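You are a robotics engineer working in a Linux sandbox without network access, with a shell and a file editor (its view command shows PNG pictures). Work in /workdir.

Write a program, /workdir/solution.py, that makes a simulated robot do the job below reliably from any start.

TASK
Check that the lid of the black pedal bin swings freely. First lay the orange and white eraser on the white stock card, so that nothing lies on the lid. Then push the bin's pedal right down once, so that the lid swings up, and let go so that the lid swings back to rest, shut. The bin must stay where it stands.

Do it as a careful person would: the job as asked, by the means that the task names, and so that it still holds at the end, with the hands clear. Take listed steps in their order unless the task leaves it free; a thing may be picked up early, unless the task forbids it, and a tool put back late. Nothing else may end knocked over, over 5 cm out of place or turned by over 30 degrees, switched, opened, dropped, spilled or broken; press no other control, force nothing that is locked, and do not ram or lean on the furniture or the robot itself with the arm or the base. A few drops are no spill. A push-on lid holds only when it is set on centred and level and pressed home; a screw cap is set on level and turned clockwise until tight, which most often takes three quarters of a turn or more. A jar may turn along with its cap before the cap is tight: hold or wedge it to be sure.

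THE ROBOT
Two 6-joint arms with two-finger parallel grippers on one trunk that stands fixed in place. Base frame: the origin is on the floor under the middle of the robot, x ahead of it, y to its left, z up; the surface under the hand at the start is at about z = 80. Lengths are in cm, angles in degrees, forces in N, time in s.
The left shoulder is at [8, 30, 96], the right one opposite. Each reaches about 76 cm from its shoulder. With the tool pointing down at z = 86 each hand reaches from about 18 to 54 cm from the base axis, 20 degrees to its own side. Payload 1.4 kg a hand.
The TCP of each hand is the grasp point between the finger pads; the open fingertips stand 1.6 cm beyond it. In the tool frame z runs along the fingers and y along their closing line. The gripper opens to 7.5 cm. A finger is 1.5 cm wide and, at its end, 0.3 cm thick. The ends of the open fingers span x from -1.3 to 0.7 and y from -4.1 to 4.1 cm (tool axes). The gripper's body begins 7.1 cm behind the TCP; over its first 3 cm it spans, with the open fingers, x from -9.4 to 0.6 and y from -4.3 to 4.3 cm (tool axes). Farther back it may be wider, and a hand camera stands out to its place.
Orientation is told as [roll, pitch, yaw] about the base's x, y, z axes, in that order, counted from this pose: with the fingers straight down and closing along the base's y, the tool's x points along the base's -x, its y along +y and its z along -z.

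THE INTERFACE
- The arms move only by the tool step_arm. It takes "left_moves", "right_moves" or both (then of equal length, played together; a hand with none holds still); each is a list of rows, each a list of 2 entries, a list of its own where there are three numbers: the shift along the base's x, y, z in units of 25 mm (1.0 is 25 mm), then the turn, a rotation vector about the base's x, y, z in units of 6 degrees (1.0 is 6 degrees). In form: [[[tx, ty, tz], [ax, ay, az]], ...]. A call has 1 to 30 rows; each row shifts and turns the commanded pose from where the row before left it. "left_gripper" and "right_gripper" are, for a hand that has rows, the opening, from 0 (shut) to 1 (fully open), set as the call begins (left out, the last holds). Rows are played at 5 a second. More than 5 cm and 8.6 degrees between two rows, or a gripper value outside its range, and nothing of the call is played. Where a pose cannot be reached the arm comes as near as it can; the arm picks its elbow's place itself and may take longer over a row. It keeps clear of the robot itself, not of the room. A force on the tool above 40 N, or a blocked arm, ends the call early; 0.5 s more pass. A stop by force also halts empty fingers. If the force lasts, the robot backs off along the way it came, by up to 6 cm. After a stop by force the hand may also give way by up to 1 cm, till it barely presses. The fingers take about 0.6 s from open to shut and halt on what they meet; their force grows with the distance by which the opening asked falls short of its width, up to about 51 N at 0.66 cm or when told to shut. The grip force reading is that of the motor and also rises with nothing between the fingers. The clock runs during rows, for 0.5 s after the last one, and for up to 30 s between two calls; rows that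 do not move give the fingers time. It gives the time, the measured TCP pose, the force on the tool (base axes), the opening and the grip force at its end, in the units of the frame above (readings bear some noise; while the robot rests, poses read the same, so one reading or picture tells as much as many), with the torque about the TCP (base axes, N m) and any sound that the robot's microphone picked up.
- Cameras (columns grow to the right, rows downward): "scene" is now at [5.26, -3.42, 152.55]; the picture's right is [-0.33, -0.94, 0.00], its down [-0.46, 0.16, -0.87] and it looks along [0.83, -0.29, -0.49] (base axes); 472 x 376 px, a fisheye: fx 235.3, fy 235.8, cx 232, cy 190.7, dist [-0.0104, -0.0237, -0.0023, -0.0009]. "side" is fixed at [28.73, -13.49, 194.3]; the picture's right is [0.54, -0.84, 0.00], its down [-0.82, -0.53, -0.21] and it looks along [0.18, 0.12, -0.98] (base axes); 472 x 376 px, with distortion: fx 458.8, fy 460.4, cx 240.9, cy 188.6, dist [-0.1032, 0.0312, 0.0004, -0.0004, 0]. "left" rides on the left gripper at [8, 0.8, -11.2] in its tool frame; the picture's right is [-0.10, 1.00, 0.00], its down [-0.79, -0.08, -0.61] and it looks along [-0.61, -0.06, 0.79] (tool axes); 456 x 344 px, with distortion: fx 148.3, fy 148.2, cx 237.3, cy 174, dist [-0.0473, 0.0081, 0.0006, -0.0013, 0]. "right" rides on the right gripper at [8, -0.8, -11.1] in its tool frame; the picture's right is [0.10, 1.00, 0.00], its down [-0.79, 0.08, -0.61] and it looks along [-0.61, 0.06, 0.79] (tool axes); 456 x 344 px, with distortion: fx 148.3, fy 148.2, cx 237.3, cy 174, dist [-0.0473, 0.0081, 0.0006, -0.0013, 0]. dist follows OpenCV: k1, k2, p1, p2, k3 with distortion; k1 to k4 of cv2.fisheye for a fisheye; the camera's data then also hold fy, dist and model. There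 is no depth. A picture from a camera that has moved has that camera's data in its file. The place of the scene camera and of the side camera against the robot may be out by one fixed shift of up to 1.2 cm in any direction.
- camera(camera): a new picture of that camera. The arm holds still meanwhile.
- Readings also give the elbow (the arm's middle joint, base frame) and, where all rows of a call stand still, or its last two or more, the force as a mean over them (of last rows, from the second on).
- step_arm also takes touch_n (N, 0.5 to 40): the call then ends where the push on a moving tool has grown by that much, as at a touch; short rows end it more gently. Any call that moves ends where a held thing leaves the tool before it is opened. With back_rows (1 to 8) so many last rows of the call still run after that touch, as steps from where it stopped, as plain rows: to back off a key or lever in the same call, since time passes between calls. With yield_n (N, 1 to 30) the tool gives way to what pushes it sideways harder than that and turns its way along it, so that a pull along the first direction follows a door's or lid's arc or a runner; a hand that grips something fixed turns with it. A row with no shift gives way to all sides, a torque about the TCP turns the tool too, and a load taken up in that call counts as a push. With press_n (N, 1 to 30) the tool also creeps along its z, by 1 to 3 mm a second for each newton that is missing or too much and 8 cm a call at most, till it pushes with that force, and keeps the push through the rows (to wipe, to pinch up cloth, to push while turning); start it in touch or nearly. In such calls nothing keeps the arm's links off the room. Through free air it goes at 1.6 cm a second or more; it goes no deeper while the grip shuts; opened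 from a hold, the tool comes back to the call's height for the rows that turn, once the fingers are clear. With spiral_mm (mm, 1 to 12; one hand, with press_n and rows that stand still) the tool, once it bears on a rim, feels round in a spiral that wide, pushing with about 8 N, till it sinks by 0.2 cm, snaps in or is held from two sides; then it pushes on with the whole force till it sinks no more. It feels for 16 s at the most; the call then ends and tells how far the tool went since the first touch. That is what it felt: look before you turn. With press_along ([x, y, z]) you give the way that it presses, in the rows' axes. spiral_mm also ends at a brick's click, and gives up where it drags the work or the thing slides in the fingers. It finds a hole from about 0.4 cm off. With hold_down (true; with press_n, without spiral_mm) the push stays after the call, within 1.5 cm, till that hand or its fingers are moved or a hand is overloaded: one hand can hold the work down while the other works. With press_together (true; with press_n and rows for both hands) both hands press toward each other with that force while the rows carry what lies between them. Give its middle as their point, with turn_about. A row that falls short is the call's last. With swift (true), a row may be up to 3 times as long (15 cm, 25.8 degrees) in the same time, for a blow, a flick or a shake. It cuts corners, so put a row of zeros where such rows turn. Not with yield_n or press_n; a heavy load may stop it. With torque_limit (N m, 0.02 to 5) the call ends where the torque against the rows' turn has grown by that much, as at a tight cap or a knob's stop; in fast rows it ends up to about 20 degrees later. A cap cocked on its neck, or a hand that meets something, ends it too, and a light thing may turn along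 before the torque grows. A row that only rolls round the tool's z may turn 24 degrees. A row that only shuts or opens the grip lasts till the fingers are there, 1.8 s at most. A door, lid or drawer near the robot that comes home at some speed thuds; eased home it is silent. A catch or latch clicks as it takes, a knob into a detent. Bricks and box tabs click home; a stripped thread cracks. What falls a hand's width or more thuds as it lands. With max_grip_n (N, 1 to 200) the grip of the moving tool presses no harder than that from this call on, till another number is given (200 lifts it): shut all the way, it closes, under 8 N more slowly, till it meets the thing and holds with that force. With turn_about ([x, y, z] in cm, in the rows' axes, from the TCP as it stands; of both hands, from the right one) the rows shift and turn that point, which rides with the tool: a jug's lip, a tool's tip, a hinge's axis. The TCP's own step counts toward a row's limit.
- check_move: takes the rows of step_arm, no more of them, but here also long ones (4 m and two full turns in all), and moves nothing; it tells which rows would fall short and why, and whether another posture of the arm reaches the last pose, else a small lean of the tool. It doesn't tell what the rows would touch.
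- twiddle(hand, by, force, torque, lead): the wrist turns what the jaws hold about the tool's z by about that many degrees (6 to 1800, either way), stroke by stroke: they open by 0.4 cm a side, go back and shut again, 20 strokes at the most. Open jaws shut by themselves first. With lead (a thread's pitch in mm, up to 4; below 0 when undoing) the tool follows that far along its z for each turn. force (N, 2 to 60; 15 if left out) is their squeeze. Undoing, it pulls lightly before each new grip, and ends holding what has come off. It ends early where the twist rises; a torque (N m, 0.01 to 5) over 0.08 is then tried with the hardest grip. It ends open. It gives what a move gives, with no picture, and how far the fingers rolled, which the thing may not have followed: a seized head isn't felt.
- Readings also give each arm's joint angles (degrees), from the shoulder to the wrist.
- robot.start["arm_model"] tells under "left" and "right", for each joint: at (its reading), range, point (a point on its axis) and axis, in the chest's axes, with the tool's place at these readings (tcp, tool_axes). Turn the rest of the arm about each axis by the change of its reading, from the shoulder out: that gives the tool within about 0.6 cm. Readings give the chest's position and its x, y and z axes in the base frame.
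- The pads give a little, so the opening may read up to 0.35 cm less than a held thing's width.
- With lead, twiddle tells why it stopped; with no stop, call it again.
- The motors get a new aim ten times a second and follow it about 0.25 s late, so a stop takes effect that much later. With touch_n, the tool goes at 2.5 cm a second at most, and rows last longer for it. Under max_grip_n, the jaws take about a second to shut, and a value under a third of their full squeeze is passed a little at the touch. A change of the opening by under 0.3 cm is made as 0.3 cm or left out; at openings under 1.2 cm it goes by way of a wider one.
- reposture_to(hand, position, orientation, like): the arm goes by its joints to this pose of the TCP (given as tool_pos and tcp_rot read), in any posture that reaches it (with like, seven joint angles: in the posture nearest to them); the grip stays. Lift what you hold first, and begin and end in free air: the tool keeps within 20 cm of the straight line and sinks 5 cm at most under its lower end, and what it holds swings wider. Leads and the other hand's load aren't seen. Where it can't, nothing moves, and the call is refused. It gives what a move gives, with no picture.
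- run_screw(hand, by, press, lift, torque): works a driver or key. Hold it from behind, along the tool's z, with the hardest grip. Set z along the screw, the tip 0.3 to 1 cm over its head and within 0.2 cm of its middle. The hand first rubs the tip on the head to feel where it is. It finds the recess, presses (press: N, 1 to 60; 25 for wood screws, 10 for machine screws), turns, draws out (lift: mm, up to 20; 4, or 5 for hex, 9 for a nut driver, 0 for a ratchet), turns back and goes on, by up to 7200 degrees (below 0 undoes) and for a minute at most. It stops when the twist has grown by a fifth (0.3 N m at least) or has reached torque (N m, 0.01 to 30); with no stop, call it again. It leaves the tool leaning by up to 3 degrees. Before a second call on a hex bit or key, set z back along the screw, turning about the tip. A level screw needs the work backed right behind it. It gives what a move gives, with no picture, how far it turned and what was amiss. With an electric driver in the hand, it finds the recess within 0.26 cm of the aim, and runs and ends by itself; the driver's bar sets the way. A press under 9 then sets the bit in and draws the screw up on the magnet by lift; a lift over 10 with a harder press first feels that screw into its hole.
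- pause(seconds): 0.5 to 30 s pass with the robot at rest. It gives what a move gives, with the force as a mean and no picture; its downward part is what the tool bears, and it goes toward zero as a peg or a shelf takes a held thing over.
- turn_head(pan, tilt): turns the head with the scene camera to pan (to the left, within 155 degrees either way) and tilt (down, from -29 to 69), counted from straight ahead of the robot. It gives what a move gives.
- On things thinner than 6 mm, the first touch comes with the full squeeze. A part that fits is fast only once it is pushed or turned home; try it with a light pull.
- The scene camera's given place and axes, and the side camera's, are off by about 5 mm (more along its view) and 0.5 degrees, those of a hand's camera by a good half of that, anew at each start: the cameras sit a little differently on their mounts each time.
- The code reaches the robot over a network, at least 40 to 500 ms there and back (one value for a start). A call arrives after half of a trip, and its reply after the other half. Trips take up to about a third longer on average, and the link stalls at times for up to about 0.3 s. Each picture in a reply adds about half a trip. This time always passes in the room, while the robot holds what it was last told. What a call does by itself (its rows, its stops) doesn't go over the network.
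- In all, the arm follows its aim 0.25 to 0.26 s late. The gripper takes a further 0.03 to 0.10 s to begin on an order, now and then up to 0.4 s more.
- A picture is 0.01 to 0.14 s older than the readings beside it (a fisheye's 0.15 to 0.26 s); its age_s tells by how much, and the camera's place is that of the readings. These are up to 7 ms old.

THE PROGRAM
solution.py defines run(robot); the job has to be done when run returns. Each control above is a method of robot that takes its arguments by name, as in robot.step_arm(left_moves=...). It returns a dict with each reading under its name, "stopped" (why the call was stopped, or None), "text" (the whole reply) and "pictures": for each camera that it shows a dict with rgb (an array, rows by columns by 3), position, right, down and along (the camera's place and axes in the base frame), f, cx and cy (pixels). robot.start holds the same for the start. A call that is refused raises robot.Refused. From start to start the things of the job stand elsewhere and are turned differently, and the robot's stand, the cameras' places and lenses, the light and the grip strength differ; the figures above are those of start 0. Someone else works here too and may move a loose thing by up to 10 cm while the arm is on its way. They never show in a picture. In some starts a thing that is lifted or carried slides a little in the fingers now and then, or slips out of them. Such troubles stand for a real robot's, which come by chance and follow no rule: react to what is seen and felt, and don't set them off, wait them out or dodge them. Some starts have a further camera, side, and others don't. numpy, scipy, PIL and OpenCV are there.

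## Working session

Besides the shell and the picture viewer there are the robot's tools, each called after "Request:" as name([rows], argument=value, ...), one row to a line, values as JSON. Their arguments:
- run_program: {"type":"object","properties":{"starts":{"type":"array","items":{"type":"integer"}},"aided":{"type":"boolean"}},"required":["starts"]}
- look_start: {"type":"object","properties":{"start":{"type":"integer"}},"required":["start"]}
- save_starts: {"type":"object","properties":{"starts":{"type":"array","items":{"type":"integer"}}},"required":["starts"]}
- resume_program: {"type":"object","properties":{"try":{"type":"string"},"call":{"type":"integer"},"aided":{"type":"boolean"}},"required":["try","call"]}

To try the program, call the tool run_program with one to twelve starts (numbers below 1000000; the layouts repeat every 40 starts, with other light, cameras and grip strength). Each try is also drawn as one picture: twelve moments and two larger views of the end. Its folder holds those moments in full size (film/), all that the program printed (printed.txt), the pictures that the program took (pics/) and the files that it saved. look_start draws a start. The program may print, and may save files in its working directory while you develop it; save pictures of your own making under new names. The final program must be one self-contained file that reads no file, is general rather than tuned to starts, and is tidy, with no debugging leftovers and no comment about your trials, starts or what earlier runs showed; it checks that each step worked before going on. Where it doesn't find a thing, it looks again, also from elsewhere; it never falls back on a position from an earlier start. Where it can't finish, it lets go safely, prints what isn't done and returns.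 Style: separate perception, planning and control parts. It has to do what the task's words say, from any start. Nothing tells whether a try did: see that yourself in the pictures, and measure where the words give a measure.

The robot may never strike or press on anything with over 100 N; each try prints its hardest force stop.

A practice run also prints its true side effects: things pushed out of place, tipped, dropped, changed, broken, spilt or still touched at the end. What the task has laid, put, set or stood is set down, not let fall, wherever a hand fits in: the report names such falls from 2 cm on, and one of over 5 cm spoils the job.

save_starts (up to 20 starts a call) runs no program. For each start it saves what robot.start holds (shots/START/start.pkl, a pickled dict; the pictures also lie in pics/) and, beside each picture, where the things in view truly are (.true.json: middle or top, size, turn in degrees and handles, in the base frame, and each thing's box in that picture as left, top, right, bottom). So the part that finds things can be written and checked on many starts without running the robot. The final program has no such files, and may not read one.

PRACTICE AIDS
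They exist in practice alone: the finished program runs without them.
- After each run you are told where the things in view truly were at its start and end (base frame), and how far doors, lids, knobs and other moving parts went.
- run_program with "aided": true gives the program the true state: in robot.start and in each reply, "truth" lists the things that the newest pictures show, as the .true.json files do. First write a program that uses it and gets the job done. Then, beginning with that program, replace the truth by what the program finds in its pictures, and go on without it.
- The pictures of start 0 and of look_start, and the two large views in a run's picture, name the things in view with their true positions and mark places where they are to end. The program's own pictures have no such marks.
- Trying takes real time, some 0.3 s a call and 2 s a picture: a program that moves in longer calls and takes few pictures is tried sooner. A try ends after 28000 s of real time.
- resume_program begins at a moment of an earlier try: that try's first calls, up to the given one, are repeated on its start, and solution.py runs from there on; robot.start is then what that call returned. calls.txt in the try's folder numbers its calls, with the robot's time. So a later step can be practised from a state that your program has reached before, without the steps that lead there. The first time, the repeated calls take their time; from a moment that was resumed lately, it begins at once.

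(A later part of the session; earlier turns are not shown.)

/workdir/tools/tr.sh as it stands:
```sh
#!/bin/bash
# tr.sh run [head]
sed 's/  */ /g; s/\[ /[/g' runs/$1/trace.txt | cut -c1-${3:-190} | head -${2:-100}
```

Request:
run_program(starts=[0,3,7,13,9,12], aided=true)

```text
start 0: the program ran to its end; ended at 138 s after 75 calls; force stops 0; side effects: none; picture: runs/011_start0/film.png
truly, at the start (base frame, cm): eraser middle [58.0, -8.6, 119.4], turned 155.0 degrees; stock card middle [57.1, 16.0, 80.0], turned -111.0 degrees; pedal middle [46.5, -10.0, 83.9], turned to -0.0 degrees (shut 0.0, open 6.0); pedal bin middle [60.0, -10.0, 97.2], turned -90.0 degrees; sponge middle [68.0, 33.0, 81.6]; rubber stamp middle [68.0, -38.0, 83.9], turned -90.0 degrees; spray bottle middle [67.5, 48.0, 93.5], turned -70.0 degrees; ink pad middle [77.0, -29.0, 80.8], turned -90.0 degrees; spray bottle trigger middle [66.2, 51.4, 102.5], turned to -0.0 degrees (shut 0.0, open 20.0); pedal bin lid middle [59.9, -10.0, 116.3], turned to -0.0 degrees (shut 0.0, open 94.0)
truly, at the end (base frame, cm): eraser middle [56.9, 15.7, 80.7], turned 164.0 degrees; stock card middle [57.1, 16.0, 80.0], turned -111.0 degrees; pedal middle [46.5, -10.0, 83.9], turned to -0.0 degrees (shut 0.0, open 6.0); spray bottle trigger middle [66.2, 51.4, 102.5], turned to -0.0 degrees (shut 0.0, open 20.0); spray bottle middle [67.5, 48.0, 93.5], turned -70.0 degrees; rubber stamp middle [68.0, -38.0, 83.9], turned -90.0 degrees; pedal bin middle [60.0, -10.0, 97.2], turned -90.0 degrees; sponge middle [68.0, 33.0, 81.6]; pedal bin lid middle [59.9, -10.0, 116.3], turned to -0.0 degrees (shut 0.0, open 94.0)
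truly, parts that move: pedal turns from 0 (shut) to 6 (open) degrees: -0 at the start, -0 to 6.5 on the way, -0 at the end; spray bottle trigger turns from 0 (shut) to 20 (open) degrees: -0 at the start, -0 to -0 on the way, -0 at the end; pedal bin lid turns from 0 (shut) to 94 (open) degrees: -0 at the start, -0 to 30.8 on the way, -0 at the end
Done: the eraser lies on the card, and the lid swung up and fell shut again.

start 3: the program ran to its end; ended at 127 s after 78 calls; force stops 0; side effects: none; picture: runs/011_start3/film.png
truly, at the start (base frame, cm): eraser middle [61.3, -7.9, 119.4], turned 156.0 degrees; stock card middle [49.5, 20.6, 80.0], turned -105.0 degrees; pedal middle [46.5, -5.0, 83.9], turned to -0.0 degrees (shut 0.0, open 6.0); rubber stamp middle [68.0, -33.0, 83.9], turned -90.0 degrees; sponge middle [68.0, 38.0, 81.6]; pedal bin middle [60.0, -5.0, 97.2], turned -90.0 degrees; spray bottle middle [67.5, 53.0, 93.5], turned -70.0 degrees; ink pad middle [77.0, -24.0, 80.8], turned -90.0 degrees; spray bottle trigger middle [66.2, 56.4, 102.5], turned to -0.0 degrees (shut 0.0, open 20.0); pedal bin lid middle [59.9, -5.0, 116.3], turned to -0.0 degrees (shut 0.0, open 94.0)
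truly, at the end (base frame, cm): eraser middle [49.2, 20.6, 80.7], turned -121.0 degrees; stock card middle [49.4, 20.6, 80.0], turned -105.0 degrees; pedal middle [46.5, -5.0, 83.9], turned to -0.0 degrees (shut 0.0, open 6.0); spray bottle trigger middle [66.2, 56.4, 102.5], turned to -0.0 degrees (shut 0.0, open 20.0); spray bottle middle [67.5, 53.0, 93.5], turned -70.0 degrees; sponge middle [68.0, 38.0, 81.6]; rubber stamp middle [68.0, -33.0, 83.9], turned -90.0 degrees
truly, parts that move: pedal turns from 0 (shut) to 6 (open) degrees: -0 at the start, -0 to 6.5 on the way, -0 at the end; spray bottle trigger turns from 0 (shut) to 20 (open) degrees: -0 at the start, -0 to -0 on the way, -0 at the end; pedal bin lid turns from 0 (shut) to 94 (open) degrees: -0 at the start, -0 to 31.2 on the way, -0 at the end
Done: the eraser lies on the card, and the lid swung up and fell shut again.

start 7: the program ran to its end; ended at 253 s after 164 calls; force stops 0; side effects: none; picture: runs/011_start7/film.png
truly, at the start (base frame, cm): eraser middle [57.8, -13.4, 119.4], turned 99.0 degrees; stock card middle [44.4, 4.0, 80.0], turned -26.0 degrees; pedal middle [41.5, -15.0, 83.9], turned to -0.0 degrees (shut 0.0, open 6.0); sponge middle [63.0, 28.0, 81.6]; spray bottle middle [62.5, 43.0, 93.5], turned -70.0 degrees; pedal bin middle [55.0, -15.0, 97.2], turned -90.0 degrees; spray bottle trigger middle [61.2, 46.4, 102.5], turned to -0.0 degrees (shut 0.0, open 20.0); rubber stamp middle [63.0, -43.0, 83.9], turned -90.0 degrees; pedal bin lid middle [54.9, -15.0, 116.3], turned to -0.0 degrees (shut 0.0, open 94.0); ink pad middle [72.0, -34.0, 80.8], turned -90.0 degrees; microfibre cloth middle [81.2, 32.7, 81.9], its own corners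 [[85.3, 43.1, 80.3], [90.8, 30.3, 80.3], [73.9, 25.5, 80.3], [81.5, 38.3, 84.5]], 32% lying open
truly, at the end (base frame, cm): eraser middle [72.6, -13.7, 80.6], turned 160.0 degrees; stock card middle [44.4, 4.0, 80.0], turned -26.0 degrees; pedal middle [41.5, -15.0, 83.9], turned to -0.0 degrees (shut 0.0, open 6.0); spray bottle trigger middle [61.2, 46.4, 102.5], turned to -0.0 degrees (shut 0.0, open 20.0); spray bottle middle [62.5, 43.0, 93.5], turned -70.0 degrees; pedal bin middle [55.0, -15.0, 97.2], turned -90.0 degrees; rubber stamp middle [63.0, -43.0, 83.9], turned -90.0 degrees; pedal bin lid middle [54.9, -15.0, 116.3], turned to -0.0 degrees (shut 0.0, open 94.0); sponge middle [63.0, 28.0, 81.6]; ink pad middle [72.0, -34.0, 80.8], turned -90.0 degrees
truly, parts that move: pedal turns from 0 (shut) to 6 (open) degrees: -0 at the start, -0 to -0 on the way, -0 at the end; spray bottle trigger turns from 0 (shut) to 20 (open) degrees: -0 at the start, -0 to -0 on the way, -0 at the end; pedal bin lid turns from 0 (shut) to 94 (open) degrees: -0 at the start, -0 to -0 on the way, -0 at the end
Trying again: the left arm doesn't reach the eraser.
Trying again: the fingers shut to 0.0 cm, which isn't the eraser.
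Trying again: the eraser isn't to be seen.
Trying again: the eraser isn't to be seen.
Trying again: the eraser isn't to be seen.
Trying again: the eraser isn't to be seen.
Trying again: the eraser isn't to be seen.
Trying again: the eraser isn't to be seen.
Trying again: the eraser isn't to be seen.
Trying again: the eraser isn't to be seen.
Trying again: the eraser isn't to be seen.
Not done: lay the eraser on the card; push the pedal right down and let go; see the lid shut and the eraser in place (the eraser isn't seen on the card).

start 13: the program ran to its end; ended at 269 s after 168 calls; force stops 0; side effects: eraser tipped; eraser was dropped, not set down; picture: runs/011_start13/film.png
truly, at the start (base frame, cm): eraser middle [63.9, -16.2, 119.3], turned 89.0 degrees; stock card middle [52.3, 9.7, 80.0], turned -130.0 degrees; pedal middle [46.5, -15.0, 83.9], turned to -0.0 degrees (shut 0.0, open 6.0); pedal bin middle [60.0, -15.0, 97.2], turned -90.0 degrees; sponge middle [68.0, 28.0, 81.6]; spray bottle middle [67.5, 43.0, 93.5], turned -70.0 degrees; rubber stamp middle [68.0, -43.0, 83.9], turned -90.0 degrees; spray bottle trigger middle [66.2, 46.4, 102.5], turned to -0.0 degrees (shut 0.0, open 20.0); ink pad middle [77.0, -34.0, 80.8], turned -90.0 degrees; pedal bin lid middle [59.9, -15.0, 116.3], turned to -0.0 degrees (shut 0.0, open 94.0)
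truly, at the end (base frame, cm): stock card middle [52.3, 9.7, 80.0], turned -130.0 degrees; pedal middle [46.5, -15.0, 83.9], turned to -0.0 degrees (shut 0.0, open 6.0); spray bottle trigger middle [66.2, 46.4, 102.5], turned to -0.0 degrees (shut 0.0, open 20.0); spray bottle middle [67.5, 43.0, 93.5], turned -70.0 degrees; pedal bin middle [60.0, -15.0, 97.2], turned -90.0 degrees; pedal bin lid middle [59.9, -15.0, 116.3], turned to -0.0 degrees (shut 0.0, open 94.0); rubber stamp middle [68.0, -43.0, 83.9], turned -90.0 degrees; sponge middle [68.0, 28.0, 81.6]
truly, parts that move: pedal turns from 0 (shut) to 6 (open) degrees: -0 at the start, -0 to -0 on the way, -0 at the end; spray bottle trigger turns from 0 (shut) to 20 (open) degrees: -0 at the start, -0 to -0 on the way, -0 at the end; pedal bin lid turns from 0 (shut) to 94 (open) degrees: -0 at the start, -0 to -0 on the way, -0 at the end
Trying again: the eraser isn't to be seen.
Trying again: the eraser isn't to be seen.
Trying again: the eraser isn't to be seen.
Trying again: the eraser isn't to be seen.
Trying again: the eraser isn't to be seen.
Trying again: the eraser isn't to be seen.
Trying again: the eraser isn't to be seen.
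Trying again: the eraser isn't to be seen.
Trying again: the eraser isn't to be seen.
Trying again: the eraser isn't to be seen.
Trying again: the eraser isn't to be seen.
Not done: lay the eraser on the card; push the pedal right down and let go; see the lid shut and the eraser in place (the eraser isn't seen on the card).

start 9: the program ran to its end; ended at 541 s after 324 calls; force stops 0; side effects: none; picture: runs/011_start9/film.png
truly, at the start (base frame, cm): eraser middle [61.7, -10.2, 119.5], turned 178.0 degrees; stock card middle [66.5, 15.3, 80.0], turned -88.0 degrees; pedal middle [46.5, -10.0, 83.9], turned to -0.0 degrees (shut 0.0, open 6.0); pedal bin middle [60.0, -10.0, 97.2], turned -90.0 degrees; sponge middle [68.0, 33.0, 81.6]; rubber stamp middle [68.0, -38.0, 83.9], turned -90.0 degrees; spray bottle middle [67.5, 48.0, 93.5], turned -70.0 degrees; ink pad middle [77.0, -29.0, 80.8], turned -90.0 degrees; spray bottle trigger middle [66.2, 51.4, 102.5], turned to -0.0 degrees (shut 0.0, open 20.0); pedal bin lid middle [59.9, -10.0, 116.3], turned to -0.0 degrees (shut 0.0, open 94.0)
truly, at the end (base frame, cm): eraser middle [70.7, 14.1, 80.7], turned 165.0 degrees; stock card middle [70.2, 13.7, 80.0], turned -87.0 degrees; pedal middle [46.5, -10.0, 83.9], turned to -0.0 degrees (shut 0.0, open 6.0); spray bottle trigger middle [66.2, 51.4, 102.5], turned to -0.0 degrees (shut 0.0, open 20.0); spray bottle middle [67.5, 48.0, 93.5], turned -70.0 degrees; rubber stamp middle [68.0, -38.0, 83.9], turned -90.0 degrees; sponge middle [68.0, 33.0, 81.6]; pedal bin middle [60.0, -10.0, 97.2], turned -90.0 degrees; pedal bin lid middle [59.9, -10.0, 116.3], turned to -0.0 degrees (shut 0.0, open 94.0)
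truly, parts that move: pedal turns from 0 (shut) to 6 (open) degrees: -0 at the start, -0 to -0 on the way, -0 at the end; spray bottle trigger turns from 0 (shut) to 20 (open) degrees: -0 at the start, -0 to -0 on the way, -0 at the end; pedal bin lid turns from 0 (shut) to 94 (open) degrees: -0 at the start, -0 to -0 on the way, -0 at the end
Trying again: the fingers didn't get down beside the eraser.
Trying again: the left arm stopped: out of reach.
Trying again: the left arm stopped: out of reach.
Trying again: the left arm doesn't reach the eraser.
Trying again: the left arm stopped: stopped in row 8 (left hand): the held thing left the tool; the commanded pose is now the measured one.
Not done: lay the eraser on the card; push the pedal right down and let go; see the lid shut and the eraser in place (the eraser isn't seen on the card).

start 12: the program ran to its end; ended at 133 s after 76 calls; force stops 0; side effects: none; picture: runs/011_start12/film.png
truly, at the start (base frame, cm): eraser middle [61.6, -10.6, 119.5], turned 150.0 degrees; stock card middle [57.4, 9.2, 80.0], turned -102.0 degrees; pedal middle [46.5, -10.0, 83.9], turned to -0.0 degrees (shut 0.0, open 6.0); pedal bin middle [60.0, -10.0, 97.2], turned -90.0 degrees; sponge middle [68.0, 33.0, 81.6]; rubber stamp middle [68.0, -38.0, 83.9], turned -90.0 degrees; spray bottle middle [67.5, 48.0, 93.5], turned -70.0 degrees; ink pad middle [77.0, -29.0, 80.8], turned -90.0 degrees; spray bottle trigger middle [66.2, 51.4, 102.5], turned to -0.0 degrees (shut 0.0, open 20.0); pedal bin lid middle [59.9, -10.0, 116.3], turned to -0.0 degrees (shut 0.0, open 94.0)
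truly, at the end (base frame, cm): eraser middle [58.6, 11.0, 80.7], turned 105.0 degrees; stock card middle [57.5, 9.2, 80.0], turned -102.0 degrees; pedal middle [46.5, -10.0, 83.9], turned to -0.0 degrees (shut 0.0, open 6.0); spray bottle trigger middle [66.2, 51.4, 102.5], turned to -0.0 degrees (shut 0.0, open 20.0); spray bottle middle [67.5, 48.0, 93.5], turned -70.0 degrees; rubber stamp middle [68.0, -38.0, 83.9], turned -90.0 degrees; sponge middle [68.0, 33.0, 81.6]; pedal bin middle [60.0, -10.0, 97.2], turned -90.0 degrees; pedal bin lid middle [59.9, -10.0, 116.3], turned to -0.0 degrees (shut 0.0, open 94.0)
truly, parts that move: pedal turns from 0 (shut) to 6 (open) degrees: -0 at the start, -0 to 6.5 on the way, -0 at the end; spray bottle trigger turns from 0 (shut) to 20 (open) degrees: -0 at the start, -0 to -0 on the way, -0 at the end; pedal bin lid turns from 0 (shut) to 94 (open) degrees: -0 at the start, -0 to 40 on the way, -0 at the end
Done: the eraser lies on the card, and the lid swung up and fell shut again.
```

```bash
cd /workdir; tools/tr.sh 011_start7 24 160; echo; tools/tr.sh 011_start13 14 160; echo; tools/tr.sh 011_start9 400 160 | grep -v "look_at_eraser\|rise\|grip (0.0, 25\|look_at_lid" | head -60
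```

```text
 7.2 survey bin [55.2 -13.7 80. ] y-180 card [44.7 5.5 80. ] y154 er [58. -12.5 119.3] y-84 E[57.8, -13.4, 119.4] y99.0 t4
 7.2 choose_grasp left c3.3 h-66 l89 a2.1 W [57.4 -9.8 119.2] skew 18
 13.8 look_at_lid bin turn [0.9 -2. 0.5] er [58.1 -14.5 121.2] y-84 E[57.8, -13.4, 119.4] y99.0 t4
 16.7 look_at_eraser bin turn [1.6 -1.2 0.4] er [58.3 -14.1 121.8] y-84 E[57.8, -13.4, 119.4] y99.0 t4
Trying again: the left arm doesn't reach the eraser.
 22.2 survey bin [55.3 -13.8 80. ] y-180 card [44.7 5.5 80. ] y154 er [58.1 -12.5 119.3] y-84 E[57.8, -13.4, 119.4] y99.0 t4
 22.2 choose_grasp right c5.2 h60 l80 a2.0 W SWEEP [57.5 -15.1 119.6] skew -36
 28.0 look_at_lid bin turn [-2.1 -2.6 0.1] er [57.5 -13.1 121.8] y-84 E[57.8, -13.4, 119.4] y99.0 t4
 30.8 look_at_eraser bin turn [-3.3 -2.3 0.2] er [57.3 -13.2 121.6] y-84 E[57.8, -13.4, 119.4] y99.0 t4
 33.3 look_at_eraser bin turn [-1.6 -2.7 0.4] er [57.6 -13.5 121. ] y-84 E[57.8, -13.4, 119.4] y99.0 t4
 39.8 land 0.48 free -0.6 [56.86 -16.2 121.71] lag[-0.1 -0.1 0.4] F[-6. 0. -4.] gap 7.5 E[57.8, -13.4, 119.4] y99.0 t4
 39.8 straddle_eraser right c5.6 h60 l83 a2.0 W SWEEP [56.9 -16.2 121.2]
 45.6 sweep [55.24 -15.17 122.29] lag[-0.1 -0. 0.1] F[-7. 1. -5.] gap 7.5 E[57.4, -12.3, 119.3] y81.0 t4
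 48.5 rise gap 7.5 E[57.4, -12.3, 119.3] y81.0 t4
 52.4 survey bin [55.3 -13.8 80. ] y-180 card [44.7 5.5 80. ] y154 er [57.8 -11.3 119.3] y-101 E[57.4, -12.3, 119.3] y81.0 t4
 52.4 choose_grasp right c5.5 h61 l83 a2.0 W [56.5 -15. 121.1] skew -18
 58.3 look_at_lid bin turn [-2.5 -2.9 -0. ] er [57.2 -12.1 121.5] y-102 E[57.4, -12.3, 119.3] y81.0 t4
 61.2 look_at_eraser bin turn [-2.7 -2.5 -0. ] er [57. -12. 121.7] y-100 E[57.4, -12.3, 119.3] y81.0 t4
 63.3 look_at_eraser bin turn [-2.2 -2.3 0.2] er [57.4 -12.4 121. ] y-100 E[57.4, -12.3, 119.3] y81.0 t4
 73.6 land -0.08 free 0.3 [56.72 -15.05 121.22] lag[-0.1 -0. 0.8] F[-4. 0. -5.] gap 7.5 E[57.4, -12.3, 119.3] y81.0 t4
 73.6 straddle_eraser right c5.6 h62 l83 a2.0 W [56.6 -14.9 121.3]
 !! 80.0 None thud []
 80.0 grip (0.0, 5) gap 0.0 E[72.6, -13.7, 80.6] y160.0 t0
 82.3 grip (1.0,) gap 7.48 E[72.6, -13.7, 80.6] y160.0 t0

 7.9 survey bin [59.9 -15. 80. ] y-179 card [51.5 9.9 80. ] y50 er [64. -16.4 119.2] y-97 E[63.9, -16.2, 119.3] y89.0 t4
 7.9 choose_grasp right c4.2 h56 l86 a0.8 W [63.6 -17.7 119.3] skew -27
 13.9 look_at_lid bin turn [-3.1 -2.9 0.4] er [65.2 -15.4 121.9] y-97 E[63.9, -16.2, 119.3] y89.0 t4
 17.0 look_at_eraser bin turn [-2.6 -3.1 0.5] er [65.1 -15.4 122.1] y-97 E[63.9, -16.2, 119.3] y89.0 t4
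 19.4 look_at_eraser bin turn [-2.8 -4.2 0.4] er [65.2 -15.3 121.7] y-97 E[63.9, -16.2, 119.3] y89.0 t4
 34.4 land -0.59 free 0.6 [63.88 -17.73 121.18] lag[-0.2 0.1 1. ] F[-6. -0. -4.] gap 7.51 E[64.4, -16.4, 119.3] y81.0 t4
 34.4 straddle_eraser right c5.3 h47 l86 a2.1 W SWEEP [63.9 -17.8 121.8]
 !! 40.3 None thud, thud []
 40.3 sweep [62.4 -16.2 121.6] lag[-0.2 0.3 0.5] F[-10. 0. -6.] gap 7.51 E[84.1, -18.6, 80.6] y-95.0 t180
 43.0 rise gap 7.51 E[84.1, -18.6, 80.6] y-95.0 t180
Trying again: the eraser isn't to be seen.
Trying again: the eraser isn't to be seen.
Trying again: the eraser isn't to be seen.
Trying again: the eraser isn't to be seen.

 8.0 survey bin [60.8 -10.2 80. ] y-180 card [67.6 15.1 80. ] y92 er [62.6 -10.4 119.4] y-3 E[61.7, -10.2, 119.5] y178.0 t4
 8.0 choose_grasp right c3.2 h24 l77 a0.7 W [61.4 -10.6 119.8] skew 27
 30.8 land 0.99 free 0.5 [61.62 -10.47 120.94] lag[-0.1 -0. 1.2] F[-6. -2. -4.] gap 7.5 E[60.1, -13.1, 119.4] y-178.0 t4
Trying again: the fingers didn't get down beside the eraser.
 38.2 survey bin [60.9 -10.2 80. ] y-180 card [67.6 15.2 80. ] y92 er [60.7 -13.5 119.3] y-1 E[59.9, -13.2, 119.4] y-178.0 t4
 38.2 choose_grasp right c1.4 h16 l74 a0.0 W [60.3 -13.1 120. ] skew 18
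 61.0 land 0.68 free -0.7 [60.22 -13.22 120.36] lag[-0. -0. 0.2] F[-4. -2. -3.] gap 7.5 E[59.9, -13.2, 119.4] y-178.0 t4
 61.0 straddle_eraser right c1.0 h18 l77 a0.1 W [60.3 -13.2 119.7]
 66.7 grip (0.0, 5) gap 2.18 E[60.0, -13.1, 119.4] y-164.0 t4
 84.1 grip (0.0, 5) gap 2.16 E[42.5, 14.3, 83.0] y-131.0 t33
 90.5 land 1.60 free 0.8 [43.08 15.47 83.12] lag[1. 0.7 1.3] F[-1. -1. 0.] gap 2.16 E[42.9, 14.8, 81.9] y-131.0 t26
 92.7 grip (0.6880000000000001,) gap 5.17 E[42.9, 14.9, 80.6] y-130.0 t0
 95.0 release_on h51 l42 c1.4 [42.8 14.8 80.6] E[42.9, 14.9, 80.6] y-130.0 t0
 99.8 survey bin [60.9 -10.2 80. ] y-180 card [67.6 15.1 80. ] y92 er [43.7 14.8 80.6] y47 E[42.9, 14.9, 80.6] y-130.0 t0
 99.8 choose_grasp left c0.6 h47 l12 a-1.1 W [44.4 15.5 81.7] skew 0
 119.8 land 0.52 free 0.2 [43.87 14.55 81.85] lag[0.3 -0.1 0.7] F[0. 2. 3.] gap 7.5 E[42.9, 14.9, 80.6] y-130.0 t0
 119.8 straddle_eraser left c0.7 h49 l12 a-1.1 W [43.6 14.8 81.3]
 125.5 grip (0.0, 5) gap 2.18 E[43.3, 14.5, 80.6] y-131.0 t0
 133.4 look_at_card card [66.8 15. 80.5] y93 tilt -36 a-1.4 E[65.4, 15.9, 88.7] y166.0 t32
 140.6 grip (0.0, 5) gap 2.18 E[66.9, 15.6, 83.4] y166.0 t32
 152.4 land 0.44 free 1.0 [68.92 14.49 82.49] lag[1. -0.2 1.6] F[-5. 1. 1.] gap 2.18 E[68.5, 15.2, 80.9] y165.0 t3
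 !! 154.3 None None ["left hand out of reach, approached as far as the arm can: row 1 (row 1: the arm can't take that pose from this posture; short by 0.0 cm an
Trying again: the left arm stopped: out of reach.
 157.9 look_at_card card [66.2 14.9 80.8] y94 tilt -35 a-1.4 E[68.5, 15.2, 80.7] y165.0 t0
 168.2 grip (0.0, 5) gap 0.0 E[68.5, 15.2, 80.7] y165.0 t0
 175.7 land 1.32 free -1.1 [67.98 14.36 83.66] lag[-0.5 0. -0.5] F[-2. 0. 1.] gap 0.0 E[69.3, 15.0, 80.7] y165.0 t0
 !! 177.6 None None ["left hand out of reach, approached as far as the arm can: row 1 (row 1: the arm can't take that pose from this posture; short by 0.0 cm an
Trying again: the left arm stopped: out of reach.
 190.5 grip (0.0, 5) gap 0.0 E[69.3, 15.0, 80.7] y165.0 t0
 199.5 land 0.15 free -1.2 [44. 7.25 81.79] lag[-0.6 0. -0.6] F[1. 1. 4.] gap 0.0 E[69.3, 15.0, 80.7] y165.0 t0
 201.8 grip (0.4,) gap 2.98 E[69.3, 15.0, 80.7] y165.0 t0
 204.1 release_on h28 l6 c0.6 [42.8 6.8 80.6] E[69.3, 15.0, 80.7] y165.0 t0
 207.3 survey bin [60.9 -10.2 80. ] y-180 card [67.2 15.3 80. ] y92 er [70.7 15.3 80.6] y-27 E[69.3, 15.0, 80.7] y165.0 t0
 207.3 choose_grasp left c1.6 h-27 l42 a1.4 W [69.1 16.1 81.5] skew 0
Trying again: the left arm doesn't reach the eraser.
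 223.8 survey bin [60.9 -10.2 80. ] y-180 card [66.9 15.4 80. ] y90 er [70.1 15.1 80.6] y-16 E[69.0, 15.0, 80.7] y163.0 t0
 223.8 choose_grasp left c1.4 h-7 l42 a0.7 W [69. 15.4 81.5] skew 9
 242.7 land 1.22 free -0.5 [70.63 13.77 82.44] lag[-0.2 -0.4 0.1] F[-10. 2. 1.] gap 7.48 E[69.3, 14.8, 80.7] y162.0 t0
 242.7 straddle_eraser left c1.9 h-16 l42 a0.7 W [70.5 13.8 81.2]
 248.4 grip (0.0, 5) gap 2.18 E[69.4, 14.7, 80.7] y163.0 t1
 254.3 look_at_card card [66.3 14.7 80.7] y90 tilt 1 a0.7 E[63.4, 16.4, 84.1] y176.0 t7
 261.3 grip (0.0, 5) gap 2.16 E[63.8, 15.5, 82.0] y175.0 t6
 272.8 land 0.32 free -1.2 [66.2 14.43 82.52] lag[0. -0.2 -0.6] F[2. -1. -1.] gap 2.16 E[64.9, 15.2, 80.8] y175.0 t3
 275.0 grip (0.6880000000000001,) gap 5.17 E[64.9, 15.5, 80.7] y175.0 t0
 277.3 release_on h-4 l42 c0.8 [66.3 14.7 80.6] E[64.7, 15.6, 80.7] y175.0 t0
 281.2 survey bin [60.9 -10.2 80. ] y-180 card [67.8 15.6 80. ] y89 er [65.7 15.7 80.6] y-10 E[64.7, 15.6, 80.7] y175.0 t0
 281.2 choose_grasp left c0.3 h-1 l42 a-0.5 W [65.8 15.8 81.5] skew 9
 300.8 land 1.05 free -0.7 [67.32 14.39 82.49] lag[0.1 -0.2 -0.1] F[-2. 2. 2.] gap 7.46 E[65.4, 15.4, 80.7] y176.0 t0
 300.8 straddle_eraser left c0.3 h0 l42 a-0.5 W [66.5 14.7 81.4]
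 306.3 grip (0.0, 5) gap 2.18 E[65.2, 15.0, 80.7] y-179.0 t0
 312.0 look_at_card card [67.5 15.9 80.7] y91 tilt 37 a0.9 E[62.4, 16.1, 84.0] y177.0 t7
 318.7 grip (0.0, 5) gap 2.18 E[64.7, 16.5, 83.8] y177.0 t6
 328.3 land 0.26 free -1.2 [67.36 15.89 82.52] lag[0.2 -0.3 -0.6] F[1. -1. 0.] gap 2.18 E[65.2, 16.4, 80.8] y177.0 t3
 330.6 grip (0.6906666666666667,) gap 5.17 E[65.2, 16.1, 80.7] y176.0 t0
 332.9 release_on h-3 l42 c1.9 [67.5 15.9 80.6] E[65.0, 16.2, 80.7] y176.0 t0
 336.8 survey bin [60.9 -10.2 80. ] y-180 card [69.5 15.4 80. ] y92 er [65.9 16.1 80.6] y-0 E[65.0, 16.2, 80.7] y176.0 t0
 336.8 choose_grasp left c0.1 h-0 l42 a-0.5 W [66. 16.1 81.5] skew 0
 355.6 land 1.00 free -1.3 [67.23 14.98 82.5 ] lag[-0.3 -0.5 -0.7] F[-4. 2. 0.] gap 7.46 E[65.4, 16.1, 80.7] y177.0 t0
 355.6 straddle_eraser left c0.2 h-6 l42 a-0.5 W [66.5 15.2 81.5]
 361.2 grip (0.0, 5) gap 2.18 E[65.4, 15.6, 80.7] y174.0 t1
```

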